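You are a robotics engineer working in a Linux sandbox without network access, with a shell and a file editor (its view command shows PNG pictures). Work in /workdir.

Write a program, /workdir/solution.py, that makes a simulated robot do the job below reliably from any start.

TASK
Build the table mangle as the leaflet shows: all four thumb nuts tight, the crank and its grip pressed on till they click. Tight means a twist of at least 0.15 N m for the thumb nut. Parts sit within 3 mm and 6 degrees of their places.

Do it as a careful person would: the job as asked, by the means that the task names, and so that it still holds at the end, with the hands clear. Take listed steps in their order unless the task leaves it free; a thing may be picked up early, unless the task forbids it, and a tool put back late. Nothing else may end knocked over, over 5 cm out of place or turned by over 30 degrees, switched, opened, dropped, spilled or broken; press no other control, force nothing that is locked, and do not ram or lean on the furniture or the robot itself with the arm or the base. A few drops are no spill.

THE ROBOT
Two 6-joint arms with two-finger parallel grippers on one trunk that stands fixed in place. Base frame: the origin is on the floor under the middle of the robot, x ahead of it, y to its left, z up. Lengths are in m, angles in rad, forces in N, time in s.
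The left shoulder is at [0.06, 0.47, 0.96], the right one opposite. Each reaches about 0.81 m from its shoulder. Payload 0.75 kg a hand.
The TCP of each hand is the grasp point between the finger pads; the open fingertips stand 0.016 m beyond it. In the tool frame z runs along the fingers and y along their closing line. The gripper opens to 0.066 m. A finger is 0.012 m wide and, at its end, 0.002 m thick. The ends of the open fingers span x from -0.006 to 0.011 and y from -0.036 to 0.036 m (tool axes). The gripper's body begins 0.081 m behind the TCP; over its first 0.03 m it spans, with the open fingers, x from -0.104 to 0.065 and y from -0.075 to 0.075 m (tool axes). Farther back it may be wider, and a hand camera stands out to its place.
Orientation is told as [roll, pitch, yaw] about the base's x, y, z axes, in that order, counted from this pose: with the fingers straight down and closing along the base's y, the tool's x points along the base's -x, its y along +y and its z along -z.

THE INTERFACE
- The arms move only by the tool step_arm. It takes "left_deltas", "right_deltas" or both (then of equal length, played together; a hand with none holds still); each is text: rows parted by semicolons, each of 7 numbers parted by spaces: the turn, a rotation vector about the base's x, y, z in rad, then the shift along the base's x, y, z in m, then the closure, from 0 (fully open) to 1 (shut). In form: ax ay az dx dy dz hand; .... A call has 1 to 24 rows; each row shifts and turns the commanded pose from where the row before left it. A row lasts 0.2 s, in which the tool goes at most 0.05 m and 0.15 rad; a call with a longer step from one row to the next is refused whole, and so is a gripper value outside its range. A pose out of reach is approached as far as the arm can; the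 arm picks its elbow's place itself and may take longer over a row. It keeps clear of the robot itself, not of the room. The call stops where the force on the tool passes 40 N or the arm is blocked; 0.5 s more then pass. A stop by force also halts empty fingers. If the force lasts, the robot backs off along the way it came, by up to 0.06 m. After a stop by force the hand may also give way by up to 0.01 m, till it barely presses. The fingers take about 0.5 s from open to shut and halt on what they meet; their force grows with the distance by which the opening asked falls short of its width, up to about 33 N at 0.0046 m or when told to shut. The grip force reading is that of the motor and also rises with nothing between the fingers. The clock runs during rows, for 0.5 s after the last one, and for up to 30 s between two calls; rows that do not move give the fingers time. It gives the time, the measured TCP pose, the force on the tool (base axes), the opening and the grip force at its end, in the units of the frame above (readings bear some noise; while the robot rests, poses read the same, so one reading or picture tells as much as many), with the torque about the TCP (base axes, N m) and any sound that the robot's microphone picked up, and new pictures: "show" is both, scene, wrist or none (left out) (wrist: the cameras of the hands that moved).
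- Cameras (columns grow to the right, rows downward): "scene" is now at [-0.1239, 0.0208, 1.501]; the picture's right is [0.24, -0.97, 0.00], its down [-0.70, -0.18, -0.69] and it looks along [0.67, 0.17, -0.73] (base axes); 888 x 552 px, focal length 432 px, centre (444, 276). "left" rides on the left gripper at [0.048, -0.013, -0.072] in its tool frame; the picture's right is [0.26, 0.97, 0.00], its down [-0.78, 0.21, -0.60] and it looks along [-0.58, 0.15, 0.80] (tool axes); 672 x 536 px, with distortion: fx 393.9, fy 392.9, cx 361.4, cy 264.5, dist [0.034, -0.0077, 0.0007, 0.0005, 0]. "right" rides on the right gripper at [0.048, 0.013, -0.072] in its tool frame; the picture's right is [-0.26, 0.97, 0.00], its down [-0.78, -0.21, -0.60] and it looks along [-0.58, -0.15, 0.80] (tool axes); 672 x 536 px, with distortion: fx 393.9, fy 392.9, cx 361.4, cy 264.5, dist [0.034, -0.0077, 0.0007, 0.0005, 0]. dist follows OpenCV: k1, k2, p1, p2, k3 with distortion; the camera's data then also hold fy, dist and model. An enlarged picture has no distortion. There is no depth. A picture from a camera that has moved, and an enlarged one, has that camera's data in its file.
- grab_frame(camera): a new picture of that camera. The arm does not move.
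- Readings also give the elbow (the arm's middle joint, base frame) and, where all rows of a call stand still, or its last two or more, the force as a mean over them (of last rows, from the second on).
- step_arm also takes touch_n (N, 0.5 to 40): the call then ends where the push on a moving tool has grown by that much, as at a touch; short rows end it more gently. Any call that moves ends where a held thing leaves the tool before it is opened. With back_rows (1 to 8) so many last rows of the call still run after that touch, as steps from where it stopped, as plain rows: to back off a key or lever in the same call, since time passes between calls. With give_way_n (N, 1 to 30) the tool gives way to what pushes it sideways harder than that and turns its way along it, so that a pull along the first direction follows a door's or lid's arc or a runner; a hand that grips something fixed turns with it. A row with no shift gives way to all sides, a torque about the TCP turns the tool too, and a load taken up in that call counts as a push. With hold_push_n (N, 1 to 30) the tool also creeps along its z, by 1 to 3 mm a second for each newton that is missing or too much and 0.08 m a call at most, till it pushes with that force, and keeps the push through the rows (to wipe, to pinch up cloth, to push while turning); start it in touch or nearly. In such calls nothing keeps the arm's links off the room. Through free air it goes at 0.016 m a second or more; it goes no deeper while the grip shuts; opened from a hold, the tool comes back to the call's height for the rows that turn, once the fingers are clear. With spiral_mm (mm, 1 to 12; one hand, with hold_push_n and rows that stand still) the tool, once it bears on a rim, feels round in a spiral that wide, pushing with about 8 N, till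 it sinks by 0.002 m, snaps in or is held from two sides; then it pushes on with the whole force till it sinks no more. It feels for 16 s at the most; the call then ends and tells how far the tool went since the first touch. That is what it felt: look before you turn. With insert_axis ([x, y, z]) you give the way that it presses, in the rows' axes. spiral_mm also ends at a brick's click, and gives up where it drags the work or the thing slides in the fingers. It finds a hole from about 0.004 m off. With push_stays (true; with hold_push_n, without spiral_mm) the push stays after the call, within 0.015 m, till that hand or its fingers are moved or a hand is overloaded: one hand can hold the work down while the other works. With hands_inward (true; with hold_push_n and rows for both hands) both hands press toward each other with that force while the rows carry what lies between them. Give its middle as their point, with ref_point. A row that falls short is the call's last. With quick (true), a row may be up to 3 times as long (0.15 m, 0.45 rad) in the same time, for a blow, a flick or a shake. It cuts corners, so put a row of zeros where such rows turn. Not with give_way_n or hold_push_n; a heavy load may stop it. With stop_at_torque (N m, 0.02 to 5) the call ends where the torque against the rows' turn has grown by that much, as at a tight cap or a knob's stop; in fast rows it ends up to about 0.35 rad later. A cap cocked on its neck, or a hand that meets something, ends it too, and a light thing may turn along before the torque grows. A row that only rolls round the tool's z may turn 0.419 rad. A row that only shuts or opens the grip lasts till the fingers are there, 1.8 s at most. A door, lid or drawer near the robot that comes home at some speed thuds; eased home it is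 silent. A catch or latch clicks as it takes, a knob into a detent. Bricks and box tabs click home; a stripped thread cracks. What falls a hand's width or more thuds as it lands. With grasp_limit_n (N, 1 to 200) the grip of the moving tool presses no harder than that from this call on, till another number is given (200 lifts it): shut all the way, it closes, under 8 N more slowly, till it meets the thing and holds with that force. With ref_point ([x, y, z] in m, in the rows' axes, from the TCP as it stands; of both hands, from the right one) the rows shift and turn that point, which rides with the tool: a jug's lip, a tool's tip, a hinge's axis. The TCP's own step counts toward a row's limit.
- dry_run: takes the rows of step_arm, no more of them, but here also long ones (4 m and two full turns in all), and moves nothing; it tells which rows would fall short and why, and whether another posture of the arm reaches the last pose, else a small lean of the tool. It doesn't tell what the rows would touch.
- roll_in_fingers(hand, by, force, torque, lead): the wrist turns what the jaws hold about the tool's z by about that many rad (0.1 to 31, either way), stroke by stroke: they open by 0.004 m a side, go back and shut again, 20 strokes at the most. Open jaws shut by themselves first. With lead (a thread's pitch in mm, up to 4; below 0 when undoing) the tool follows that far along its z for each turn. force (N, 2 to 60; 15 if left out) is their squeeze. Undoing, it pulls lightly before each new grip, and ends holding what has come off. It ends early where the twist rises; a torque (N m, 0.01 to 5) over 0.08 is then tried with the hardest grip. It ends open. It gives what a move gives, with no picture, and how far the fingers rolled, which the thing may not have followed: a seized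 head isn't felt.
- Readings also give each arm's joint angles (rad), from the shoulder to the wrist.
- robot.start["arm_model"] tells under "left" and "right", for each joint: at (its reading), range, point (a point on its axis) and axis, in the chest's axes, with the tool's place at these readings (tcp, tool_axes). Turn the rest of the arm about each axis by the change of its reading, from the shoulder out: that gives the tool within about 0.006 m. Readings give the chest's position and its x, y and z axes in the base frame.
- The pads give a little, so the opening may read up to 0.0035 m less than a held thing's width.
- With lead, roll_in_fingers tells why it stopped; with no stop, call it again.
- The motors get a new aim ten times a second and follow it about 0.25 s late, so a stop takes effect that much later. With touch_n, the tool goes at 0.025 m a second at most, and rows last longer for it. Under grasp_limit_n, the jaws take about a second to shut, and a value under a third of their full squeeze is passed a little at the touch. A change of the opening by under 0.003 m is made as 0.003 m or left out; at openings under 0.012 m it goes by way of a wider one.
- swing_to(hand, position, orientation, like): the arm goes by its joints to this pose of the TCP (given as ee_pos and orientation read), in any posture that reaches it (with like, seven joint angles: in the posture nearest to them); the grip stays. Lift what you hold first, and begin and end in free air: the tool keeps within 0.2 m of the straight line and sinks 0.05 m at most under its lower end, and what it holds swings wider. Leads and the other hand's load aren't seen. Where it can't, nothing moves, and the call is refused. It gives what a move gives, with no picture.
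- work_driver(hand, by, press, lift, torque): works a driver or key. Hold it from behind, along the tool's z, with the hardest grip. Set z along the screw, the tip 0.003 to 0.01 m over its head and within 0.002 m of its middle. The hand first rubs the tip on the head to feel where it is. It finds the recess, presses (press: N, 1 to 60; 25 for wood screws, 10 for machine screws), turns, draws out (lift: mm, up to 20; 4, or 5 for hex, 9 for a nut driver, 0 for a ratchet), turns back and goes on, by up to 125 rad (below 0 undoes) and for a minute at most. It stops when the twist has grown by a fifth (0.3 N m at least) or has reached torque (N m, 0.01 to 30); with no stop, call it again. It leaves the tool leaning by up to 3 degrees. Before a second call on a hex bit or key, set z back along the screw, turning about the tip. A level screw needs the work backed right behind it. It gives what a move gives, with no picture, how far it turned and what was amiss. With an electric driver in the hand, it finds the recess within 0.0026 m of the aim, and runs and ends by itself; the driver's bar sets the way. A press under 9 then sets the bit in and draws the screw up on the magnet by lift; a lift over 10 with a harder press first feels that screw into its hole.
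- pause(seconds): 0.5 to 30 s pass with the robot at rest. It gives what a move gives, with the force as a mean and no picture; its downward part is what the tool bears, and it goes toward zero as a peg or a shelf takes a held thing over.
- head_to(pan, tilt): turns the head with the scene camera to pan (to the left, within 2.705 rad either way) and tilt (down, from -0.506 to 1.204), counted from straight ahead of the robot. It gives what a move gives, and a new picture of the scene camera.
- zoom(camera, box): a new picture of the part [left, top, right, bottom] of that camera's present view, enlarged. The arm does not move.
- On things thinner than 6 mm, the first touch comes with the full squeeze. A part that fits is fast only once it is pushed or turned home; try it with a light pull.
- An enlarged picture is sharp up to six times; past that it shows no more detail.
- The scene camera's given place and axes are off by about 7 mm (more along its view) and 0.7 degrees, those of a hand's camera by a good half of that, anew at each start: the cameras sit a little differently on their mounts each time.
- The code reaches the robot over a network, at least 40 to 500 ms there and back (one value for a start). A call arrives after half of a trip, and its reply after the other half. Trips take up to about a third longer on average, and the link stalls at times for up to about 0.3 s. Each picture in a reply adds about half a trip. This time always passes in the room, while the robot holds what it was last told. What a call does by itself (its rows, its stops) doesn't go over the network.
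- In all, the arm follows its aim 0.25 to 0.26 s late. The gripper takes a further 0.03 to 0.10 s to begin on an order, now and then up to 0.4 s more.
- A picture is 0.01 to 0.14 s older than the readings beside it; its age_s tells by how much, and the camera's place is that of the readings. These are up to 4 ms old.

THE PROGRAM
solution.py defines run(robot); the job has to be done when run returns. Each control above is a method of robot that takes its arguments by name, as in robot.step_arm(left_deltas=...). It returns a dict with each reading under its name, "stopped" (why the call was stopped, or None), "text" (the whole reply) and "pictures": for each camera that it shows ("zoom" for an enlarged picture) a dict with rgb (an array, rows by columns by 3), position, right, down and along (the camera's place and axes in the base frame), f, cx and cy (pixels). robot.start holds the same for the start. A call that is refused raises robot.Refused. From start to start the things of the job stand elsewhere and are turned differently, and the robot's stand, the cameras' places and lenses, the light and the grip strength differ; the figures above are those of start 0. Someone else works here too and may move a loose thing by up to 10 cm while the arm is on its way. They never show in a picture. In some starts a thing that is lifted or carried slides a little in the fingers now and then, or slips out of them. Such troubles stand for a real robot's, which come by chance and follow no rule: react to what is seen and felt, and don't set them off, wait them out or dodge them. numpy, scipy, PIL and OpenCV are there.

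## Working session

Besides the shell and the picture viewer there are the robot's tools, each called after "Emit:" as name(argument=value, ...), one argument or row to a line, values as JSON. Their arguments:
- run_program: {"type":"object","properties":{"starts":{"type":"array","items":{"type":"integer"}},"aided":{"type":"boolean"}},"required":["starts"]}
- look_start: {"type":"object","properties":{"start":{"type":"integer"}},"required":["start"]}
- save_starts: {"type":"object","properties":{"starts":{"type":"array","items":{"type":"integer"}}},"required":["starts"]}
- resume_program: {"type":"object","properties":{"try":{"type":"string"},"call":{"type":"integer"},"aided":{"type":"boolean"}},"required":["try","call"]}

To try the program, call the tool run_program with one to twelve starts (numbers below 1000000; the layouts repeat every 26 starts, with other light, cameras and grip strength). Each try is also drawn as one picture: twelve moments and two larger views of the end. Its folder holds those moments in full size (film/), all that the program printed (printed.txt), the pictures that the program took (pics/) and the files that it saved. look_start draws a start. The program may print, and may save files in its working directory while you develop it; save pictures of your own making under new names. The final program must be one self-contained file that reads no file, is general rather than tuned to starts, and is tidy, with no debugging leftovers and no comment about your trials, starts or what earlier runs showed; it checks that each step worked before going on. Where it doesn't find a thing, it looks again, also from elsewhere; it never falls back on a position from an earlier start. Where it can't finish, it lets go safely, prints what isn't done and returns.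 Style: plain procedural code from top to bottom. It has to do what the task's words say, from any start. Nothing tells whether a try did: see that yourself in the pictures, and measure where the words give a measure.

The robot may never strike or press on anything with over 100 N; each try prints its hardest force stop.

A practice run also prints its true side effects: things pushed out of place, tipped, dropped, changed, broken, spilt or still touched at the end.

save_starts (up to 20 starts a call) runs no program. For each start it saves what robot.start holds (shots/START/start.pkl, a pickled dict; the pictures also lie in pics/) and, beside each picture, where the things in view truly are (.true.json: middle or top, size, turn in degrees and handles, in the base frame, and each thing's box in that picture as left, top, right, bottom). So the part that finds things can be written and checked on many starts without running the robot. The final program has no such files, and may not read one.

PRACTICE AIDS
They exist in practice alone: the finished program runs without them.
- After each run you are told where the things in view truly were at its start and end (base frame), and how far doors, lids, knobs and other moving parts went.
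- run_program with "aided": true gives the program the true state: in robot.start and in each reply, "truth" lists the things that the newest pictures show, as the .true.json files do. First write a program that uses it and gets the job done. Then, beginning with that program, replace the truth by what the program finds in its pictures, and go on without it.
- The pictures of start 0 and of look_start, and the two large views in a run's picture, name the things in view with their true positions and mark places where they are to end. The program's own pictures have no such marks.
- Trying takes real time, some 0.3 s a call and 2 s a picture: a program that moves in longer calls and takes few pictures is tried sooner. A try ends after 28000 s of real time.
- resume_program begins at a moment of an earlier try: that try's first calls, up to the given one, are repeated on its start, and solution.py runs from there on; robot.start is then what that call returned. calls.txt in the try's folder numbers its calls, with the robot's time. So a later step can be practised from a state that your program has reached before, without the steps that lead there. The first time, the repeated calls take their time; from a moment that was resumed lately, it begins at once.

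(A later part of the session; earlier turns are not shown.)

```bash
cd /workdir && cat src/30_vision.py src/40_find.py
```

```text
# ---------------------------------------------------------------- pictures

def view_of(picture):
    """A picture without distortion, with its camera's pose."""
    rgb, f, cx, cy = np.ascontiguousarray(picture["rgb"]), picture["f"], picture["cx"], picture["cy"]
    valid = np.ones(rgb.shape[:2], np.uint8)
    if "dist" in picture:
        lens = np.array([[f, 0, cx], [0, picture["fy"], cy], [0, 0, 1]])
        plain = np.array([[f, 0, cx], [0, f, cy], [0, 0, 1]])
        maps = cv2.initUndistortRectifyMap(lens, np.array(picture["dist"], float), None, plain, rgb.shape[1::-1], cv2.CV_32FC1)
        rgb, valid = cv2.remap(rgb, *maps, cv2.INTER_CUBIC), cv2.remap(valid, *maps, cv2.INTER_NEAREST)
    u, _, vt = np.linalg.svd(np.column_stack([picture["right"], picture["down"], picture["along"]]))
    told = pose(picture["position"], u @ vt)
    valid = cv2.erode(valid, np.ones((7, 7), np.uint8), borderValue=0)
    return {"rgb": rgb, "valid": valid, "f": f, "centre": np.array([cx, cy]) - 0.5, "told": told, "pose": told, "smooth": {}}


def project(view, points):
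    local = carry(inverse(view["pose"]), points)
    return view["centre"] + view["f"] * local[..., :2] / np.maximum(local[..., 2:], 0.005), local[..., 2]


def sight_line(view, pixel):
    return unit(view["pose"][:3, :3] @ np.r_[(np.asarray(pixel) - view["centre"]) / view["f"], 1])


def smoothed(view, blur):
    """The picture with its dark tones lifted, blurred by so many pixels."""
    if blur not in view["smooth"]:
        tones = np.log(np.arange(256, dtype=np.float32) + 45) * 110
        view["smooth"][blur] = cv2.GaussianBlur(tones[view["rgb"]], (0, 0), blur)
    return view["smooth"][blur]


def hidden(view, points, pixels, things):
    """Which points the things hide from the camera."""
    out = np.zeros(len(points), bool)
    if not len(points):
        return out
    low, high = pixels.min(0), pixels.max(0)
    for thing in things:
        model, back = thing["shape"], inverse(thing["pose"])
        middle, distance = project(view, middle_of(thing))
        reach = 2 * view["f"] * model["radius"] / max(distance - model["radius"], 1e-4)
        if not in_view(view, thing) or np.any(middle + reach < low) or np.any(middle - reach > high):
            continue
        eye, local = carry(back, view["pose"][:3, 3]), carry(back, points)
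        local = local + unit(eye - local) * 0.25 * MM
        for body in model["solids"]:
            outline, depth = project(view, carry(thing["pose"], body["corners"]))
            near = ~out
            if depth.min() > 0.006:
                near &= np.all((pixels >= outline.min(0)) & (pixels <= outline.max(0)), axis=1)
            if near.any() and depth.max() > 0:
                normals, offsets = body["planes"][:, :3], body["planes"][:, 3] + 0.04 * MM - thing.get("margin", 0)
                start, end = local[near] @ normals.T + offsets, normals @ eye + offsets
                crossing = start / np.where(np.abs(start - end) < 1e-12, 1e-12, start - end)
                enter = np.where(start > 0, np.where(end < start, crossing, 9), 0).max(axis=1)
                leave = np.where((end > 0) & (start <= 0), crossing, 1).min(axis=1)
                out[near] = (enter < leave) & (end.max() > 0)
    return out


def visible_edges(view, group, others, gap):
    """Points on the edges of a group of things that the view shows, about gap pixels apart.

    Gives the points, their edges' normals in the picture (outward on an outline), whether they lie
    on an outline, and the thing that each belongs to.
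    """
    found, height, width = [np.zeros((0, 9))], *view["valid"].shape
    for index, thing in enumerate(group):
        if not in_view(view, thing):
            continue
        model, T = thing["shape"], thing["pose"]
        to_eye = carry(inverse(T), view["pose"][:3, 3]) - model["points"]
        distance = np.linalg.norm(to_eye, axis=1)
        f1, f2 = (model["n1"] * to_eye).sum(1) / distance, (model["n2"] * to_eye).sum(1) / distance
        outline = (f1 > 0) != (f2 > 0)
        keep = (outline | (np.minimum(f1, f2) > 0.08) & model["sharp"]) & (model["rank"] * gap * distance < model["length"] * view["f"])
        points, along = carry(T, model["points"][keep]), model["along"][keep] @ T[:3, :3].T
        outward = (model["n1"] + model["n2"])[keep] @ T[:3, :3].T
        pixels, depth = project(view, points)
        tangent = project(view, points + along * 1e-4)[0] - pixels
        normals = unit(tangent[:, ::-1] * [1, -1])
        normals *= np.where(((project(view, points + outward * 1e-4)[0] - pixels) * normals).sum(1) < 0, -1, 1)[:, None]
        column, row = np.clip(np.round(pixels), 0, [width - 1, height - 1]).astype(int).T
        good = (depth > 0.02) & (view["valid"][row, column] > 0) & (np.linalg.norm(tangent, axis=1) * depth > 0.25e-4 * view["f"])
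        found.append(np.c_[points, normals, outline[keep], np.full(len(points), index), pixels][good])
    found = np.vstack(found)
    found = found[~hidden(view, found[:, :3], found[:, 7:], list(group) + list(others))]
    return found[:, :3], found[:, 3:5], found[:, 5] > 0, found[:, 6].astype(int)


def edge_candidates(view, pixels, normals, reach):
    """For each pixel the strongest edges across its normal: their offsets and strengths (0 to 1)."""
    blur = 0.7 if reach < 8 else 1.2 if reach < 20 else 2.0
    stride = 0.5 if reach < 8 else 1.0
    offsets = np.arange(-reach - 1, reach + 1.01, stride)
    line = pixels[:, None] + offsets[None, :, None] * normals[:, None]
    image, tangents = smoothed(view, blur), normals[:, None, ::-1] * [1, -1]
    slopes = [np.gradient(cv2.remap(image, (line + side * blur * tangents).astype(np.float32), None, cv2.INTER_CUBIC,
                                    borderMode=cv2.BORDER_REPLICATE), stride, axis=1) for side in (-2.0, 0.0, 2.0)]
    slope = np.linalg.norm(sum(slopes) / 3, axis=2) - 0.25 * np.linalg.norm(slopes[0] - slopes[2], axis=2)
    left, middle, right = slope[:, :-2], slope[:, 1:-1], slope[:, 2:]
    peaks = np.where((middle > left) & (middle >= right), np.maximum(middle - 0.6, 0), 0)
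    best = np.argsort(-peaks, axis=1)[:, :5]
    left, middle, right, peaks = (np.take_along_axis(a, best, 1) for a in (left, middle, right, peaks))
    exact = 0.5 * (left - right) / np.minimum(left - 2 * middle + right, -1e-6)
    return offsets[1:-1][best] + stride * np.clip(exact, -0.5, 0.5), peaks / (peaks + 4.0 / blur)


def edge_slopes(view, points, normals, pivot):
    """How far a step about the pivot moves the points across their edges, in pixels."""
    R = view["pose"][:3, :3]
    local = (points - view["pose"][:3, 3]) @ R
    across = np.c_[normals, -(normals * local[:, :2]).sum(1) / local[:, 2]] * view["f"] / local[:, 2:] @ R.T
    return np.c_[across, np.cross(points - pivot, across)]


def in_view(view, thing):
    local, radius = carry(inverse(view["pose"]), middle_of(thing)), thing["shape"]["radius"]
    low, high = -view["centre"] / view["f"], (view["valid"].shape[::-1] - view["centre"]) / view["f"]
    return bool(np.all(local[:2] - low * local[2] > -radius * np.hypot(1, low)) and np.all(high * local[2] - local[:2] > -radius * np.hypot(1, high)))


def match(views, things, others=(), rig=None, reaches=(10, 4), steps=None, gap=5.0):
    """Moves things till their edges lie on those in the pictures, each as far as its "cov" allows.

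    The rig, a hand or the head, may move as well and takes along the views and things that ride on
    it. steps[0] is the rig's step about its pivot and steps[1:] are those of the things about their
    middles. Each thing gets a score, the share of its edge points that found an edge.
    """
    rig = rig or {"pivot": np.zeros(3)}
    steps = np.zeros((len(things) + 1, 6)) if steps is None else steps.copy()
    pivots = [rig["pivot"]] + [middle_of(thing) for thing in things]
    free = [k for k, item in enumerate([rig] + things) if "cov" in item]
    weight = block_diag(*[np.linalg.inv(([rig] + things)[k]["cov"]) for k in free])
    riding = np.array([thing.get("rides", False) for thing in things], int)
    seen, hits, owners = 0 * weight, np.zeros(0), np.zeros(0, int)
    for reach in tuple(reaches) + (None,):
        lift = nudge(steps[0], pivots[0])
        here = [ridden(dict(thing, pose=nudge(step, pivot) @ thing["pose"]), lift) for thing, step, pivot in zip(things, steps[1:], pivots[1:])]
        shifted = [ridden(view, lift) for view in views]
        if reach is None:
            break
        data = []
        for view in shifted:
            screens = [ridden(thing, lift) for thing in list(others) + view.get("screens", [])]
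            points, normals, _, owner = visible_edges(view, here, screens, gap if reach < 8 else 1.5 * gap)
            if len(points):
                slopes = np.zeros((len(points), len(steps), 6))
                slopes[:, 0] = edge_slopes(view, points, normals, pivots[0] + steps[0, :3]) * (riding[owner] - view.get("rides", 0))[:, None]
                slopes[np.arange(len(points)), owner + 1] = edge_slopes(view, points, normals, np.array([middle_of(t) for t in here])[owner])
                data.append((slopes[:, free].reshape(len(points), -1), owner, *edge_candidates(view, project(view, points)[0], normals, reach)))
        if not data:
            continue
        slopes, owners, offsets, strengths = (np.concatenate(part) for part in zip(*data))
        step = np.zeros(len(weight))
        for width in np.geomspace(reach / 2, max(0.7, reach / 7), 7):
            share = strengths * np.exp(-0.5 * ((offsets - (slopes @ step)[:, None]) / width) ** 2)
            total = share.sum(1) + 1e-9
            trust = total / (total + 0.2) * np.minimum(total, 1) / (2 * width) ** 2
            seen = slopes.T @ (slopes * trust[:, None])
            step = np.linalg.solve(seen + weight, slopes.T @ (trust * (share * offsets).sum(1) / total) - weight @ steps[free].ravel())
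        steps[free] += step.reshape(-1, 6)
        hits = (strengths * np.exp(-0.5 * (offsets - (slopes @ step)[:, None]) ** 2)).max(axis=1)
    covs = np.linalg.inv(seen + weight)
    covs = {k: covs[6 * n:6 * n + 6, 6 * n:6 * n + 6] for n, k in enumerate(free)}
    counts = np.bincount(owners, minlength=len(things))
    scores = np.bincount(owners, hits, len(things)) / np.maximum(counts, 1)
    return {"steps": steps, "things": here, "views": shifted, "covs": covs, "scores": scores, "counts": counts, "lift": lift,
            "score": hits.sum() / (len(hits) + 5), "strain": float(steps[free].ravel() @ weight @ steps[free].ravel())}


def ridden(item, lift):
    return dict(item, pose=lift @ item["pose"]) if item.get("rides") else item


def edge_fields(image, blur=1.0):
    """How strongly each pixel lies on an edge, as the cosine and sine of twice the edge's angle."""
    gx, gy = cv2.Sobel(image, -1, 1, 0) / 8, cv2.Sobel(image, -1, 0, 1) / 8
    xx, xy, yy = (gx * gx).sum(2), (gx * gy).sum(2), (gy * gy).sum(2)
    power = np.sqrt(xx + yy) + 1e-6
    return [cv2.GaussianBlur(a / power / (power + 6), (0, 0), blur) for a in (xx - yy, 2 * xy)]


def fields_of(view, scale):
    if ("fields", scale) not in view["smooth"]:
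        view["smooth"]["fields", scale] = edge_fields(smoothed(view, 0.7 if scale == 1 else 0.6 * scale)[::scale, ::scale])
    return view["smooth"]["fields", scale]


def best_shifts(view, group, others, reach, count):
    """The shifts in the picture, of up to reach pixels, at which the group's edges meet most edges."""
    scale = max(1, int(round(reach / 20)))
    points, normals, _, _ = visible_edges(view, group, others, 3.0 * scale)
    if len(points) < 8:
        return []
    half = int(reach / scale) + 1
    fields = [np.pad(field, (half, half + 1)) for field in fields_of(view, scale)]
    total = np.zeros((2 * half + 1,) * 2, np.float32)
    for (u, v), (nx, ny) in zip(np.round(project(view, points)[0] / scale).astype(int), normals):
        window = np.s_[v:v + 2 * half + 1, u:u + 2 * half + 1]
        total += (nx * nx - ny * ny) * fields[0][window] + 2 * nx * ny * fields[1][window]
    rows, columns = np.nonzero(total == cv2.dilate(total, np.ones((5, 5), np.uint8)))
    order = np.argsort(-total[rows, columns])[:count]
    return [(total[rows[k], columns[k]] / len(points), (np.array([columns[k], rows[k]]) - half) * scale) for k in order]


def search(view, things, others=(), rig=None, count=3):
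    """Like match, from several starts. What may be far off is the rig or, with none, the one thing."""
    points = visible_edges(view, things, others, 8.0)[0]
    if len(points) < 4:
        return match([view], things, others, rig, (4,))
    cov, pivot, row, sign = (rig["cov"], rig["pivot"], 0, -1) if rig else (things[0]["cov"], middle_of(things[0]), 1, 1)
    slopes = np.stack([sign * edge_slopes(view, points, np.tile(axis, (len(points), 1)), pivot) for axis in np.eye(2)], axis=1)
    common = slopes.mean(0)
    gain = cov @ common.T @ np.linalg.inv(common @ cov @ common.T + np.eye(2))
    reach = min(3 * np.sqrt(np.linalg.eigvalsh(common @ cov @ common.T)[-1]), 160)
    rest = np.linalg.cholesky(cov - gain @ common @ cov + 1e-12 * np.eye(6))
    _, sizes, modes = np.linalg.svd(slopes.reshape(-1, 6) @ rest / np.sqrt(len(points)), full_matrices=False)
    starts = []
    for share in (0, -1, 1, -2, 2)[:1 if sizes[0] < 3 else 3 if sizes[0] < 6 else 5] if reach > 6 else ():
        steps = np.zeros((len(things) + 1, 6))
        steps[row] = share * rest @ modes[0]
        bent = match([view], things, others, rig, (), steps)
        for value, shift in best_shifts(bent["views"][0], bent["things"], [ridden(t, bent["lift"]) for t in others], reach, count):
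            start = steps.copy()
            start[row] += gain @ shift
            starts.append((value, start))
    starts.sort(key=lambda start: -start[0])
    starts = [start for value, start in starts[:count] if value > 0.75 * starts[0][0]] or [None]
    reaches = (int(np.clip(2.5 * sizes[0], 8, 30)), 8, 4)[int(sizes[0] < 4):]
    return max((match([view], things, others, rig, reaches, start) for start in starts), key=lambda fit: fit["score"] - 0.002 * fit["strain"])


def scatter(views, thing, others, count=4):
    """Like match for one thing, from the best of many random steps within its "cov"."""
    rng, pivot, root = np.random.default_rng(0), middle_of(thing), np.linalg.cholesky(thing["cov"] + 1e-12 * np.eye(6))
    edges = [(view, *visible_edges(view, [thing], list(others) + view.get("screens", []), 9.0)[:2]) for view in views]
    steps = rng.standard_normal((1, 2400, 6)) * rng.choice([0.4, 0.8, 1.3], (1, 2400, 1)) @ root.T
    for scale, keep in ((4, 24), (2, 1)):
        values = np.zeros(steps.shape[:2])
        for view, points, normals in edges:
            swung = np.cross(steps[..., None, 3:], points - pivot)
            pixels = project(view, points + steps[..., None, :3] + swung + np.cross(steps[..., None, 3:], swung) / 2)[0]
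            (nx, ny), (cosine, sine) = normals.T, fields_of(view, scale)
            column, row = np.moveaxis(np.clip(np.round(pixels / scale), 0, np.array(sine.shape[::-1]) - 1).astype(int), -1, 0)
            values += cosine[row, column] @ (nx * nx - ny * ny) + sine[row, column] @ (2 * nx * ny)
        order = np.argsort(-values, axis=1)[:, :keep]
        best, values = np.take_along_axis(steps, order[..., None], 1).reshape(-1, 6), np.take_along_axis(values, order, 1).ravel()
        steps = best[:, None] + 0.12 * rng.standard_normal((len(best), 60, 6)) @ root.T
    starts = [np.zeros(6)]
    for step in best[np.argsort(-values)]:
        if len(starts) <= count and all(norm((step - start) * np.repeat([1, thing["shape"]["radius"]], 3)) > 2 * MM for start in starts):
            starts.append(step)
    return max((match(views, [thing], others, None, (10, 6, 4), np.array([0 * start, start])) for start in starts),
               key=lambda fit: fit["score"] - 0.002 * fit["strain"])


def silhouette(view, things, scale=1):
    """The pixels that the things cover."""
    mask = np.zeros(view["valid"][::scale, ::scale].shape, np.uint8)
    for thing in things:
        for body in thing["shape"]["solids"] if in_view(view, thing) else ():
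            pixels, depth = project(view, carry(thing["pose"], body["corners"]))
            if depth.max() > 0.01:
                cv2.fillConvexPoly(mask, cv2.convexHull(np.round(pixels / scale * 8).astype(np.int32)), 1, shift=3)
    return mask


# ---------------------------------------------------------------- finding loose parts

RESTING = spread((1.5, 1.5, 0.25), (0.4, 0.4, 4))
LEANING = spread(2.5, 6)
TEMPLATES = {}


def ramp(values, low, high):
    return np.clip((values - low) / (high - low), 0, 1)


def colour_masks(view, things):
    """How well each pixel has each of the parts' colours, judged against the wood of the board."""
    tones = np.log(cv2.GaussianBlur(view["rgb"], (0, 0), 1.0).astype(np.float32) + 8)
    warm = (tones[..., 0] - tones[..., 2] > 0.3) & (view["valid"] > 0)
    bare = warm & (silhouette(view, things[:1]) > silhouette(view, [t for t in things[1:] if t["name"] != "table"]))
    tones = tones - (np.median(tones[bare], axis=0) if bare.sum() > 2000 else [5.25, 5.05, 4.6])
    light, red, yellow = tones.mean(2), tones[..., 0] - tones[..., 1], tones[..., 1] - tones[..., 2]
    grey = ramp(yellow, -0.08, -0.22) * ramp(red - 0.4 * yellow, -0.2, -0.1) * ramp(red, 0.45, 0.3) * ramp(yellow, -0.75, -0.6)
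    return {"brass": ramp(yellow + 0.12 * light, 0.14, 0.34), "red": ramp(red, 0.35, 0.6) * ramp(yellow, 0.4, 0.2),
            "green": ramp(red, -0.28, -0.4) * ramp(yellow, -0.42, -0.3), "blue": ramp(yellow, -0.6, -0.8), "steel": grey,
            "cream": grey * ramp(light, -0.7, -0.3),
            "black": np.maximum(grey * ramp(light, -0.2, -0.6), ramp(light, -1.1, -1.6) * ramp(yellow, 0.45, 0.25) * ramp(np.abs(red), 0.5, 0.3))}


def sphere(count):
    k = np.arange(count) + 0.5
    z, a = 1 - 2 * k / count, k * np.pi * (3 - np.sqrt(5))
    return np.c_[np.sqrt(1 - z * z) * np.cos(a), np.sqrt(1 - z * z) * np.sin(a), z]


SIGHTS = sphere(200)


def template(name, sight):
    """80 edge points of a part as seen along one of the SIGHTS: place, normal, whether on the outline."""
    if (name, sight) not in TEMPLATES:
        model, R = SHAPES[name], turn_between(Z, SIGHTS[sight])
        view = {"pose": pose(model["middle"] - SIGHTS[sight] * model["radius"] * 15, R), "f": 1500.0,
                "centre": np.array([120.0, 120.0]), "valid": np.ones((240, 240), np.uint8)}
        points, normals, outline, _ = visible_edges(view, [thing_at(name, np.eye(4))], [], 4.0)
        inside = cv2.erode(silhouette(view, [thing_at(name, np.eye(4))]), np.ones((5, 5), np.uint8))
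        column, row = np.round(project(view, points)[0] + 2 * normals).astype(int).T
        rows = np.c_[points - model["middle"], normals @ R[:, :2].T, outline & (inside[row, column] == 0)]
        TEMPLATES[name, sight] = rows[np.linspace(0, len(rows) - 1, 80).astype(int)]
    return TEMPLATES[name, sight]


def on_level(view, pixel, height):
    eye, line = view["pose"][:3, 3], sight_line(view, pixel)
    return eye + line * (height - eye[2]) / min(line[2], -0.05)


def likely_turns(view, name, mask, free, centre, turns, count):
    """Of the given orientations, the few that best explain the picture near centre, with their pixels."""
    half, slack, (pixel, depth) = 27, 14, project(view, centre)
    scale = 24 * depth / (view["f"] * SHAPES[name]["radius"])
    size = 2 * (half + slack) + 1
    warp = np.c_[scale * np.eye(2), half + slack - scale * pixel]
    image = smoothed(view, max(0.7, round(0.5 / scale, 1)))
    image, mask, free = (cv2.warpAffine(a, warp, (size, size), borderMode=cv2.BORDER_REPLICATE) for a in (image, mask, free))
    mask = cv2.GaussianBlur(mask, (0, 0), 1.3)
    fields = np.stack(edge_fields(image, 0.8) + [-0.2 * cv2.Sobel(mask, -1, 1, 0), -0.2 * cv2.Sobel(mask, -1, 0, 1)]) * free
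    windows = np.lib.stride_tricks.sliding_window_view(fields, (2 * slack + 1,) * 2, axis=(1, 2)).reshape(-1, (2 * slack + 1) ** 2)
    turns = np.array(turns)
    rows = np.array([template(name, sight) for sight in np.argmax(unit(centre - view["pose"][:3, 3]) @ turns @ SIGHTS.T, axis=1)])
    points = centre + rows[..., :3] @ turns.transpose(0, 2, 1)
    pixels = project(view, points)[0]
    nx, ny = np.moveaxis(unit(project(view, points + 1e-4 * rows[..., 3:6] @ turns.transpose(0, 2, 1))[0] - pixels), 2, 0)
    column, row = np.moveaxis(np.clip(np.round((pixels - pixel) * scale).astype(int) + half, 0, 2 * half), 2, 0)
    outline = rows[..., 6] / np.maximum(rows[..., 6].mean(1, keepdims=True), 0.2)
    weights = np.stack([nx * nx - ny * ny, 2 * nx * ny, nx * outline, ny * outline], axis=2).astype(np.float32)
    cells = (row * (2 * half + 1) + column)[..., None] + np.arange(4) * (2 * half + 1) ** 2
    values = csr_matrix((weights.ravel(), cells.ravel(), np.arange(len(turns) + 1) * 320), (len(turns), len(windows))) @ windows / 80
    best, found = values.max(1), []
    for k in np.argsort(-best)[:40 * count]:
        if len(found) < count and best[k] > 0.8 * best.max() and all(turn_apart(name, turns[k], R) > 25 * DEG for R, _ in found):
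            shift = np.array(divmod(values[k].argmax(), 2 * slack + 1))[::-1] - slack
            found.append((turns[k], pixel + shift / scale))
    return found


def come_to_rest(view, thing, supports):
    """Slides a thing along the line of sight till it lies on something."""
    line, corners = unit(middle_of(thing) - view["pose"][:3, 3]), carry(thing["pose"], thing["shape"]["corners"])
    line = line / -min(line[2], -0.2)
    lowest = pose(line * (corners[:, 2].min() + 10 * MM)) @ thing["pose"]
    low, high = 0.0, 0.0
    while high < 40 * MM and gap_to(dict(thing, pose=pose(-line * high) @ lowest), supports, MM) < -0.7 * MM:
        low, high = high, high + 2.5 * MM
    for _ in range(4 if high else 0):
        half = (low + high) / 2
        low, high = (half, high) if gap_to(dict(thing, pose=pose(-line * half) @ lowest), supports, MM) < -0.7 * MM else (low, half)
    T = pose(-line * (high + 0.6 * MM * (high > 0))) @ lowest
    return dict(thing, pose=T)


def rating(view, thing, score, mask, free):
    """How well a fitted thing explains the picture: by its edges and by its colour."""
    inside = silhouette(view, [thing])
    reach = 1 + 2 * int(0.12 * np.sqrt(inside.sum()) + 1)
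    shown, near = inside * free, (cv2.dilate(inside, np.ones((reach, reach), np.uint8)) - inside) * free
    agreement = (mask * shown).sum() / (shown.sum() + (mask * near).sum() + 1)
    return float(score * np.sqrt(agreement) * min(1.0, shown.sum() / (0.7 * inside.sum() + 1)) ** 0.5)


def fitted(view, thing, things, mask, free):
    fit = match([view], [thing], things, None, (max(5, int(thing["shape"]["radius"] * 0.15 * view["f"] / project(view, middle_of(thing))[1])), 6, 4), gap=3.0)
    thing = fit["things"][0]
    return dict(thing, rating=rating(view, thing, fit["score"], mask, free) - 0.03 * thing["leaning"])


def identify(view, name, pixel, things, mask, free, thorough=True):
    """The pose of a part of this kind that best explains the picture around a pixel."""
    kind, found = KINDS[name], []
    centre = on_level(view, pixel, min(SHAPES[name]["high"] - SHAPES[name]["low"]) / 2)
    for R, at in likely_turns(view, name, mask, free, centre, lying_turns(name, 48), 4):
        thing = thing_at(name, centred(name, R, on_level(view, at, centre[2])), cov=spread((3, 3, 0.25), (0.4, 0.4, 8)), leaning=False)
        found.append(fitted(view, come_to_rest(view, thing, things), things, mask, free))
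    best = max(found, key=lambda thing: thing["rating"], default={"rating": 0})
    crowd = [t for t in things if t["name"] not in ("board", "table")]
    may_lean = found and (abs(edge_distance(centre)) < SHAPES[name]["radius"] or gap_to(best, crowd, 2 * MM) < 2 * MM)
    if best["rating"] > 0.15 and (may_lean or thorough and best["rating"] < 0.4) and SHAPES[name]["radius"] < 0.05:
        turns = ([turn_between(kind["axis"], axis) for axis in sphere(400)] if "axis" in kind else
                 [yaw @ turn_between(down, -Z) for down in sphere(150) for yaw in spins(Z, 24)])
        for R, at in likely_turns(view, name, mask, free, centre, turns, 5):
            thing = thing_at(name, centred(name, R, on_level(view, at, centre[2])), cov=spread(2, 10), leaning=True)
            for _ in range(2):
                thing = fitted(view, come_to_rest(view, thing, things), things, mask, free)
            found.append(thing)
    return max(found, key=lambda thing: thing["rating"], default=None)


def edge_distance(point):
    """How far within the board's outline a point lies."""
    board = SHAPES["board"]
    return float(np.min(np.r_[point[:2] - board["low"][:2], board["high"][:2] - point[:2]]))


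def blobs(view, name, mask, count):
    """The pixels around which the mask has about as much of its colour as such a part shows."""
    model, distance = SHAPES[name], project(view, on_level(view, np.array(mask.shape[::-1]) / 2, 0))[1]
    size = model["radius"] * view["f"] / distance
    step = max(1, int(size / 8))
    density = cv2.GaussianBlur(cv2.blur(mask, (step, step))[::step, ::step], (0, 0), 0.45 * size / step, borderType=cv2.BORDER_CONSTANT)
    sides = np.sort(model["high"] - model["low"])
    least = 0.1 * min(1.0, sides[0] * sides[2] / model["radius"] ** 2)
    rows, columns = np.nonzero((density == cv2.dilate(density, np.ones((7, 7), np.uint8))) & (density > least))
    peaks = [np.array([columns[k], rows[k]]) * float(step) for k in np.argsort(-density[rows, columns])[:count]]
    if model["radius"] > 0.03:
        _, _, boxes, _ = cv2.connectedComponentsWithStats(cv2.morphologyEx((mask > 0.5).astype(np.uint8), cv2.MORPH_CLOSE, np.ones((5, 5), np.uint8)))
        boxes = [box for box in boxes[1:] if 0.9 * size < np.hypot(box[2], box[3]) < 3 * size and box[4] > least * size ** 2]
        peaks = [box[:2] + box[2:4] / 2 for box in boxes[:count]] + peaks[:count - 2]
    return peaks


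def missing(things):
    return [name for name, kind in KINDS.items() for _ in range(kind["count"] - sum(t["name"] == name for t in things))]


def find_parts(views, things, screens):
    """Adds to things the parts that are missing from them and that the views show."""
    masks = [colour_masks(view, things + screens) for view in views]
    zone = thing_at("table", np.eye(4))
    zones = [silhouette(view, [zone, dict(zone, pose=spot(0, 0, 28))]) for view in views]
    for names in (("frame", "drive roller", "top roller", "top bar", "drip pan"),
                  ("buffer", "grip", "lower bearing", "upper bearing", "thumb nut", "crank")):
        found, names = [], [name for name in names if name in missing(things)]
        for view, colours, zone in zip(views, masks, zones):
            solid_things = [t for t in things + screens if t["name"] not in ("board", "table")]
            free = (view["valid"] > silhouette(view, [t for t in solid_things if t["name"] not in ("holders", "leaflet", "drip pan")])).astype(np.float32)
            unexplained = zone * (1 - cv2.dilate(silhouette(view, solid_things), np.ones((5, 5), np.uint8))) * view["valid"]
            for name in names:
                mask, at_home = colours[KINDS[name]["colour"]].astype(np.float32), 0
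                for home in KINDS[name]["homes"]:
                    thing = thing_at(name, home, cov=spread((1, 1, 0.25), (0.4, 0.4, 1.5)), leaning=False)
                    if in_view(view, thing) and view["valid"][tuple(np.clip(project(view, middle_of(thing))[0].astype(int), 0, np.array(mask.shape[::-1]) - 1))[::-1]]:
                        found.append(fitted(view, thing, [t for t in things if t["name"] != "holders"] + screens, mask, free))
                        found[-1]["rating"] *= 1.2
                        at_home += found[-1]["rating"] > 0.4
                if at_home < KINDS[name]["count"]:
                    found += [identify(view, name, pixel, things + screens, mask, free) for pixel in blobs(view, name, mask * unexplained, KINDS[name]["count"] + 3)]
        new = []
        for thing in sorted(filter(None, found), key=lambda thing: -thing["rating"]):
            if thing["rating"] > 0.25 and thing["name"] in missing(things) and gap_to(thing, [t for t in things if t["name"] in KINDS], MM) > -3 * MM \
                    and all(norm(middle_of(thing) - middle_of(other)) > 15 * MM for other in new):
                new.append(dict(thing, cov=LEANING if thing["leaning"] else RESTING))
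                things.append(new[-1])
```

```bash
cd /workdir && cat src/50_arm.py src/55_look.py
```

```text
# ---------------------------------------------------------------- the arms
# All poses are in the bench's frame: the base frame, shifted to the middle of the mangle's base.

UPPER_ARM, ARM_BEND, FOREARM, HAND = 0.30585, 0.19595, 0.3, 0.2
JOINT_RANGE = np.array([[-3.0, 3.0], [-1.78, 1.2], [0.25, 3.05], [-2.9, 2.9], [0.12, 2.15], [-2.9, 2.9]])
JOINT_FRICTION = np.array([1.8, 21.5, 5.5, 2, 3.5, 2]) * 1e-3
JOINT_NOISE = np.array([1.0, 2.2, 2.2, 1.2, 1.5, 1.2]) * 1e-3
FINGERS_DOWN = np.diag([-1.0, 1.0, -1.0])
OPENING = 0.066
TIP = np.array([3.4, 0, 16]) * MM

# The readings are off by a part that is fixed in the bench's frame, a part that is fixed in the
# tool's frame, and a part that wanders as the arm moves. Pictures keep an estimate of all three.
WANDER = spread(3, 0.7)
FIRST_ERROR = block_diag(spread(11, 2), spread(2.5, 2.7), WANDER)


def new_hand(side, start):
    chest = np.array(start["chest position"])
    hand = {"side": side, "sign": -1 if side == "left" else 1, "shoulder": chest + start["arm_model"][side]["point"][1],
            "error": np.zeros(18), "cov": FIRST_ERROR.copy(), "friction": JOINT_FRICTION.copy(), "way": np.zeros(6),
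            "closure": 1 - min(start[side + "_grip_width"] / OPENING, 1), "held": None, "width": start[side + "_grip_width"]}
    hand["q"] = np.array(start[side + "_joint angles"])[[0, 1, 3, 4, 5, 6]]
    hand["aim"], hand["read"] = hand["q"].copy(), told_pose(start, side)
    hand["mount"] = inverse(hand["read"]) @ view_of(start["pictures"][side])["told"]
    return hand


def told_pose(reply, side):
    roll, pitch, yaw = reply[side + "_orientation"]
    return pose(reply[side + "_ee_pos"], turn(yaw * Z) @ turn(pitch * Y) @ turn(roll * X) @ FINGERS_DOWN)


def links(hand, q):
    """The poses of the upper arm, the forearm and the tool, and how each joint moves the tool."""
    s = hand["sign"]
    waist = turn(s * q[0] * Z)
    upper, bent = waist @ turn((q[1] + ARM_BEND) * Y), waist @ turn((q[1] + q[2]) * Y)
    elbow = hand["shoulder"] + upper[:, 2] * UPPER_ARM
    wrist, rolled = elbow + bent[:, 2] * FOREARM, bent @ turn(s * q[3] * Z)
    R = rolled @ turn(q[4] * Y) @ turn(s * q[5] * Z)
    tcp = wrist + R[:, 2] * HAND
    axes = np.array([s * Z, waist[:, 1], waist[:, 1], s * bent[:, 2], rolled[:, 1], s * R[:, 2]])
    levers = tcp - np.array([hand["shoulder"], hand["shoulder"], elbow, wrist, wrist, wrist])
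    return pose(hand["shoulder"], upper), pose(wrist, rolled), pose(tcp, R), np.vstack([np.cross(axes, levers).T, axes.T])


def truly(hand, read):
    """Where the tool truly is when it reads so."""
    fixed, own, wander = hand["error"].reshape(3, 6)
    R = read[:3, :3]
    return pose(read[:3, 3] + fixed[:3] + wander[:3] + R @ own[:3], turn(fixed[3:] + wander[3:]) @ R @ turn(own[3:]))


def tool(hand):
    return truly(hand, hand["read"])


def joints_for(hand, T):
    """The joint angles that truly put the tool at the poses T, and how much of the reach is left."""
    fixed, own, wander = hand["error"].reshape(3, 6)
    R = turn(-fixed[3:] - wander[3:]) @ T[..., :3, :3] @ turn(-own[3:])
    return joints_reading(hand, T[..., :3, 3] - fixed[:3] - wander[:3] - R @ own[:3], R)


def joints_reading(hand, point, R):
    """The joint angles at which the tool reads so, and how much of the reach is left."""
    wrist = point - HAND * R[..., 2] - hand["shoulder"]
    distance, heading = np.linalg.norm(wrist, axis=-1), np.arctan2(wrist[..., 1], wrist[..., 0])
    bend = np.arccos(np.clip((distance ** 2 - UPPER_ARM ** 2 - FOREARM ** 2) / (2 * UPPER_ARM * FOREARM), -1, 1))
    lean = np.arccos(wrist[..., 2] / distance) - np.arctan2(FOREARM * np.sin(bend), UPPER_ARM + FOREARM * np.cos(bend))
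    ch, sh, cp, sp = np.cos(heading), np.sin(heading), np.cos(lean + bend), np.sin(lean + bend)
    M = np.stack([np.stack(row, axis=-1) for row in ((cp * ch, cp * sh, -sp), (-sh, ch, 0 * ch), (sp * ch, sp * sh, cp))], axis=-2) @ R
    s = hand["sign"]
    q = np.stack([s * heading, lean - ARM_BEND, bend + ARM_BEND, s * np.arctan2(M[..., 1, 2], M[..., 0, 2]),
                  np.arccos(np.clip(M[..., 2, 2], -1, 1)), s * np.arctan2(M[..., 2, 1], -M[..., 2, 0])], axis=-1)
    return q, UPPER_ARM + FOREARM - distance


def reachable(hand, T):
    """The joint angles for one pose, or None."""
    q, left = joints_for(hand, T)
    return q if left > MM and np.all((q > JOINT_RANGE[:, 0]) & (q < JOINT_RANGE[:, 1])) else None


def error_map(hand):
    R = hand["read"][:3, :3]
    return np.hstack([np.eye(6), block_diag(R, R), np.eye(6)])


def rig_of(hand):
    return {"pivot": tool(hand)[:3, 3], "cov": error_map(hand) @ hand["cov"] @ error_map(hand).T}


def learn_error(hand, step, cov):
    """Takes in that a picture found the tool this step from where it was thought to be."""
    before, H = rig_of(hand)["cov"], error_map(hand)
    gain = hand["cov"] @ H.T @ np.linalg.inv(before)
    wanted = nudge(step, tool(hand)[:3, 3]) @ tool(hand)
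    for _ in range(2):
        hand["error"] += gain @ step_of(wanted @ inverse(tool(hand)), tool(hand)[:3, 3])
    hand["cov"] -= gain @ (before - cov) @ gain.T
    hand["cov"][12:, 12:] += spread(0.25, 0.08)
    carry_along(hand)


def carry_along(hand):
    thing = hand["held"]
    if thing:
        T = tool(hand) @ hand["grasp"]
        R = block_diag(*[T[:3, :3] @ thing["pose"][:3, :3].T] * 2)
        thing.update(pose=T, cov=R @ thing["cov"] @ R.T)


def take_readings(cell, reply):
    """Notes the sounds and the arms' readings. The joint angles are rounded; the tool's position refines them."""
    cell["sounds"] += str(reply.get("heard", ""))
    for side, hand in cell["hands"].items():
        if side + "_ee_pos" in reply:
            q = np.array(reply[side + "_joint angles"])[[0, 1, 3, 4, 5, 6]]
            _, _, read, J = links(hand, q)
            finer = np.array(reply[side + "_ee_pos"]) - cell["origin"] - read[:3, 3]
            q = q + J[:3].T @ np.linalg.solve(J[:3] @ J[:3].T + 0.12 * np.eye(3), finer)
            read = links(hand, q)[2]
            kept = np.exp(-norm((q - hand["q"]) * [1, 1, 1, 0.5, 0.5, 0.3]) / 1.2)
            fade = np.r_[np.ones(12), np.full(6, kept)]
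            hand["error"] *= fade
            hand["cov"] = hand["cov"] * np.outer(fade, fade)
            hand["cov"][12:, 12:] += (1 - kept ** 2) * WANDER
            hand.update(q=q, read=read, width=reply[side + "_grip_width"], wrench=np.r_[reply[side + "_contact_force"], reply[side + "_wrist_torque"]])
            carry_along(hand)
    return reply


def bodies(hand, q=None, width=None, T=None):
    """The arm's parts as things, the fingers first."""
    q, width = hand["q"] if q is None else q, hand["width"] if width is None else width
    upper, forearm, read, _ = links(hand, q)
    T = truly(hand, read) if T is None else T
    fix = T @ inverse(read)
    return [thing_at("left finger", T @ pose(Y * width / 2), rides=True), thing_at("right finger", T @ pose(-Y * width / 2), rides=True),
            thing_at("palm", T, rides=True), thing_at("wrist", T, rides=True),
            thing_at("forearm", fix @ forearm, rides=True), thing_at("upper arm", upper)]


def commanded(hand, q):
    """The command that holds the arm in a posture: it lies above it by as much as the arm sags."""
    reach = norm((links(hand, q)[1][:3, 3] - hand["shoulder"])[:2])
    return links(hand, q - [0, 0.053 * reach, 0.005, 0, 0, 0])[2]


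def send(cell, hand, aims, closures=None, **options):
    """Plays one row for each aim (joint angles), or several rows where the step is too long for one."""
    rows, last, pace = [], hand["aim"], 3.1 if options.get("quick") else 1.0
    for aim, closure in zip(aims, closures or [hand["closure"]] * len(aims)):
        A, B = commanded(hand, last), commanded(hand, aim)
        count = 1 + int(max(norm(B[:3, 3] - A[:3, 3]) / 0.042, np.abs(aim - last).sum() / 0.4, norm(turn_vector(B[:3, :3] @ A[:3, :3].T)) / 0.135) / pace)
        for k in range(1, count + 1):
            B = commanded(hand, last + (aim - last) * k / count)
            rows.append(" ".join("%.7f" % v for v in (*turn_vector(B[:3, :3] @ A[:3, :3].T), *(B[:3, 3] - A[:3, 3]), closure)))
            A = B
        last, hand["closure"] = aim, closure
    hand["aim"] = last.copy()
    return play(cell, hand, rows, **options)


def play(cell, hand, rows, **options):
    calls = -(-len(rows) // 24)
    for k in range(calls):
        part = rows[k * len(rows) // calls:(k + 1) * len(rows) // calls]
        reply = take_readings(cell, cell["robot"].step_arm(**{hand["side"] + "_deltas": "; ".join(part)}, **options))
        if reply["stopped"]:
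            hand["aim"] = hand["q"].copy()
            break
    return reply


def friction_of(hand, q):
    """How far each joint trails its aim. The shoulder's friction grows with the load on it."""
    upper, forearm, _, _ = links(hand, q)
    load = 1.15 if hand["held"] and hand["held"]["shape"]["radius"] > 0.07 else 1.0
    return hand["friction"] * np.r_[1, load * (0.25 + 1.5 * norm((forearm - upper)[:2, 3])), 1, 1, 1, 1]


def follow(cell, hand, path, contact=False, **options):
    """Takes the joints along a path, one row for each of its points, leading each by its friction."""
    start, aims, way = hand["q"], [], np.zeros(6)
    for before, q in zip([start] + list(path), path):
        way = np.where(np.abs(q - before) > 2e-5, np.sign(q - before), way)
        aims.append(q + way * friction_of(hand, q))
    reply = send(cell, hand, aims + [aims[-1]] * 2 + [path[-1]], **options)
    if not reply["stopped"] and not contact:
        short = (path[-1] - hand["q"]) * way
        stuck = (np.abs(hand["q"] - start) < 1e-3) & (short > 1e-3)
        if np.abs(path[-1] - start).max() < 0.25:
            reversed_ = way * hand["way"] < 0
            hand["friction"] = np.clip(hand["friction"] + 0.08 * reversed_ * np.clip(short, -0.012, 0.012), 0.6 * JOINT_FRICTION, 1.8 * JOINT_FRICTION)
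        hand["aim"] = np.where(way != 0, hand["q"] - way * stuck * 0.15 * hand["friction"], hand["aim"])
        hand["way"] = np.where(way != 0, way, hand["way"])
    return reply


def relax(cell, hand):
    """Takes back what the aim lies beyond the tool."""
    return send(cell, hand, [hand["q"].copy()])


def glide(cell, hand, goal, pace=8 * MM, **options):
    """Moves the tool along a straight line, as far as it reaches."""
    T, path = tool(hand), []
    step = step_of(goal @ inverse(T), T[:3, 3])
    count = 1 + int(max(norm(step[:3]), norm(step[3:]) * 0.1) / pace)
    offset = hand["q"] - joints_for(hand, T)[0]
    for k in range(1, count + 1):
        q = reachable(hand, nudge(step * k / count, T[:3, 3]) @ T)
        if q is None:
            break
        path.append(q + offset)
    return follow(cell, hand, path, **options) if path else None


def misfit(hand, goal, point, lever, loose):
    """The weights and the weighted step from the tool to a goal. Along loose a miss matters less."""
    T = tool(hand)
    arm = carry(T, point) - T[:3, 3]
    weights = block_diag(np.eye(3) - 0.7 * np.outer(loose, loose), np.diag(np.ones(3) * lever))
    weights[:3, 3:] = weights[:3, :3] @ np.cross(np.eye(3), arm).T
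    return weights, weights @ step_of(goal @ inverse(T), T[:3, 3])


def correct(cell, hand, goal, point=TIP, lever=0.03, loose=Z):
    """One small move toward a goal, by just those joints whose moving gains more than it scatters."""
    weights, miss = misfit(hand, goal, point, lever, loose)
    J, best = weights @ links(hand, hand["q"])[3], (miss @ miss, None)
    for chosen in range(1, 64):
        moving = np.array([chosen >> k & 1 for k in range(6)], bool)
        change = np.zeros(6)
        change[moving] = np.linalg.solve(J[:, moving].T @ J[:, moving] + 2e-4 * np.eye(moving.sum()), J[:, moving].T @ miss)
        cost = np.sum((miss - J @ change) ** 2) + np.sum((J * JOINT_NOISE)[:, moving] ** 2) * 0.6 + 2e-4 * change @ change
        if cost < best[0]:
            best = (cost, change)
    if best[1] is not None:
        hand["aim"] = np.where(best[1] != 0, hand["aim"], hand["q"])
        follow(cell, hand, [hand["q"] + best[1]])
    return best[1] is not None


def settle(cell, hand, goal, tolerance, point=TIP, lever=0.03, loose=Z):
    """Corrects till the readings put the tool within the tolerance of a goal."""
    for _ in range(5):
        if norm(misfit(hand, goal, point, lever, loose)[1]) < tolerance or not correct(cell, hand, goal, point, lever, loose):
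            break
    return norm(misfit(hand, goal, point, lever, loose)[1])


def closure_for(width):
    return float(np.clip(1 - width / OPENING, 0, 1))


def set_fingers(cell, hand, width, **options):
    hand["closure"] = closure_for(width)
    return play(cell, hand, ["0 0 0 0 0 0 %.4f" % hand["closure"]], **options)


# ---------------------------------------------------------------- looking

# A hand's camera sees too little of these, so the head looks at them too.
LONG_PARTS = ("drip pan", "drive roller", "top roller", "top bar")


def screens_of(cell, but=None):
    """What can stand in the way of a camera or a hand, apart from the parts and their holders."""
    arms = [dict(body, rides=False) for hand in cell["hands"].values() if hand is not but for body in bodies(hand)]
    return [thing_at("table", np.eye(4)), thing_at("leaflet", np.eye(4)), thing_at("platform", pose(cell["chest"] - cell["origin"]))] + arms


def fixed(things):
    return [{key: value for key, value in thing.items() if key != "cov"} for thing in things]


def among(thing, things):
    return any(thing is other for other in things)


def without(things, *these):
    return [thing for thing in things if not among(thing, these)]


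def widened(item, factor):
    return dict(item, cov=item["cov"] * factor ** 2)


def hand_view(cell, hand):
    reply = take_readings(cell, cell["robot"].grab_frame(camera=hand["side"]))
    return dict(view_of(reply["pictures"][hand["side"]]), pose=tool(hand) @ hand["mount"], rides=True)


def scene_view(cell, points, margin=12):
    """An enlarged picture from the head of the space around the points."""
    pixels = project(cell["scene"], points)[0]
    middle, half = (pixels.max(0) + pixels.min(0)) / 2, (pixels.max(0) - pixels.min(0)) / 2 + margin
    size = np.array(cell["scene"]["size"])
    half = size * np.clip((half / size).max(), 1 / 12, 0.5)
    middle = np.clip(middle, half, size - half)
    reply = take_readings(cell, cell["robot"].zoom(camera="scene", box=[int(round(v)) for v in (*(middle - half), *(middle + half))]))
    view = view_of(reply["pictures"]["zoom"])
    return dict(view, pose=cell["scene"]["fix"] @ view["told"])


def calibrate_mount(cell, hand):
    """Finds from the fingers' outlines how the camera truly sits on the hand."""
    view = dict(hand_view(cell, hand), pose=hand["mount"])
    fingers = [dict(body, rides=False) for body in bodies(hand, T=np.eye(4))[:2]]
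    fit = search(view, fingers, rig={"pivot": hand["mount"][:3, 3], "cov": spread(4.5, 0.4)}, count=6)
    if fit["score"] > 0.45:
        hand["mount"] = fit["views"][0]["pose"]
    return fit["score"] > 0.45


def slip_of(hand, shift, angle):
    """The covariance of the held part's step when it slides (mm) and pivots (degrees) between the pads."""
    R = tool(hand)[:3, :3]
    lever = np.eye(6)
    lever[:3, 3:] = np.cross(np.eye(3), middle_of(hand["held"]) - carry(tool(hand), TIP)).T
    lever = lever @ block_diag(R, R)
    return lever @ spread(shift * np.array([1, 0.06, 1]), angle * np.array([0.15, 1, 0.15])) @ lever.T


def find_held(view, hand, others):
    """The fit of the held part, searched for more widely where it shows less well than it did."""
    part = hand["held"]
    fit, prior = search(view, [part], others), part
    if fit["score"] < max(0.5, part["best"] - 0.07):
        slipped = dict(part, cov=part["cov"] + slip_of(hand, 8, 8))
        wide = scatter([view], slipped, others)
        if wide["score"] > fit["score"] + 0.05:
            fit, prior = wide, slipped
    part["best"] = max(fit["score"], part["best"] - 0.02)
    return fit, prior


def look(cell, hand, focus=()):
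    """Takes a picture and learns from it where the hand, what it holds and the things near it are.

    The things in focus are searched for one by one. Each thing's "score" and "count" then tell how
    well and how much of it the picture showed. Gives the view, or None if the bench wasn't recognised.
    """
    view, held, rig = hand_view(cell, hand), hand["held"], rig_of(hand)
    screens = screens_of(cell, hand) + [dict(body, margin=0.6 * MM) for body in bodies(hand, T=tool(hand))[:2]]
    things = [thing for thing in cell["things"] if thing is held or among(thing, focus) or in_view(view, thing)]
    priors, steps, in_hand = list(things), np.zeros((len(things) + 1, 6)), []
    for k, thing in enumerate(things):
        if thing is held:
            fit, priors[k] = find_held(view, hand, screens + without(things, held))
            steps[k + 1], in_hand = fit["steps"][1], fixed(fit["things"])
    marks = fixed(without(things, held))
    fit = search(view, marks, screens + in_hand, rig)
    for factor in (2, 4):
        if fit["score"] < 0.36:
            wide = search(view, marks, screens + in_hand, widened(rig, factor), count=6)
            if wide["score"] > fit["score"] + 0.06:
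                fit = wide
                hand["cov"] *= factor ** 2 / (rig_of(hand)["cov"][0, 0] / rig["cov"][0, 0])
    if fit["score"] < 0.2:
        return None
    steps[0], aligned = fit["steps"][0], dict(fit["views"][0], rides=False)
    for k, thing in enumerate(things):
        if among(thing, focus):
            others = [ridden(t, fit["lift"]) for t in screens + in_hand] + without(things, held, thing)
            steps[k + 1] = search(aligned, [thing], others)["steps"][1]
    long_parts = [t for t in things if t["name"] in LONG_PARTS and (t is held or among(t, focus) and not t.get("mounted"))]
    views = [view] + [dict(scene_view(cell, carry(t["pose"], t["shape"]["corners"])), screens=bodies(hand, T=tool(hand))[2:]) for t in long_parts]
    fit = match(views, priors, screens, rig_of(hand), (12, 7, 4) if long_parts else (7, 4), steps)
    learn_error(hand, fit["steps"][0], fit["covs"][0])
    for k, thing in enumerate(things):
        thing.update(score=fit["scores"][k], count=fit["counts"][k])
        if "cov" in thing and thing["count"] >= 15 and thing["score"] > 0.28:
            thing.update(pose=fit["things"][k]["pose"], cov=fit["covs"][k + 1] + spread(0.15, 0.2 * min(1, 0.03 / thing["shape"]["radius"])))
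            if thing is held:
                hand["grasp"] = inverse(tool(hand)) @ thing["pose"]
    return dict(fit["views"][0], rides=False)
```

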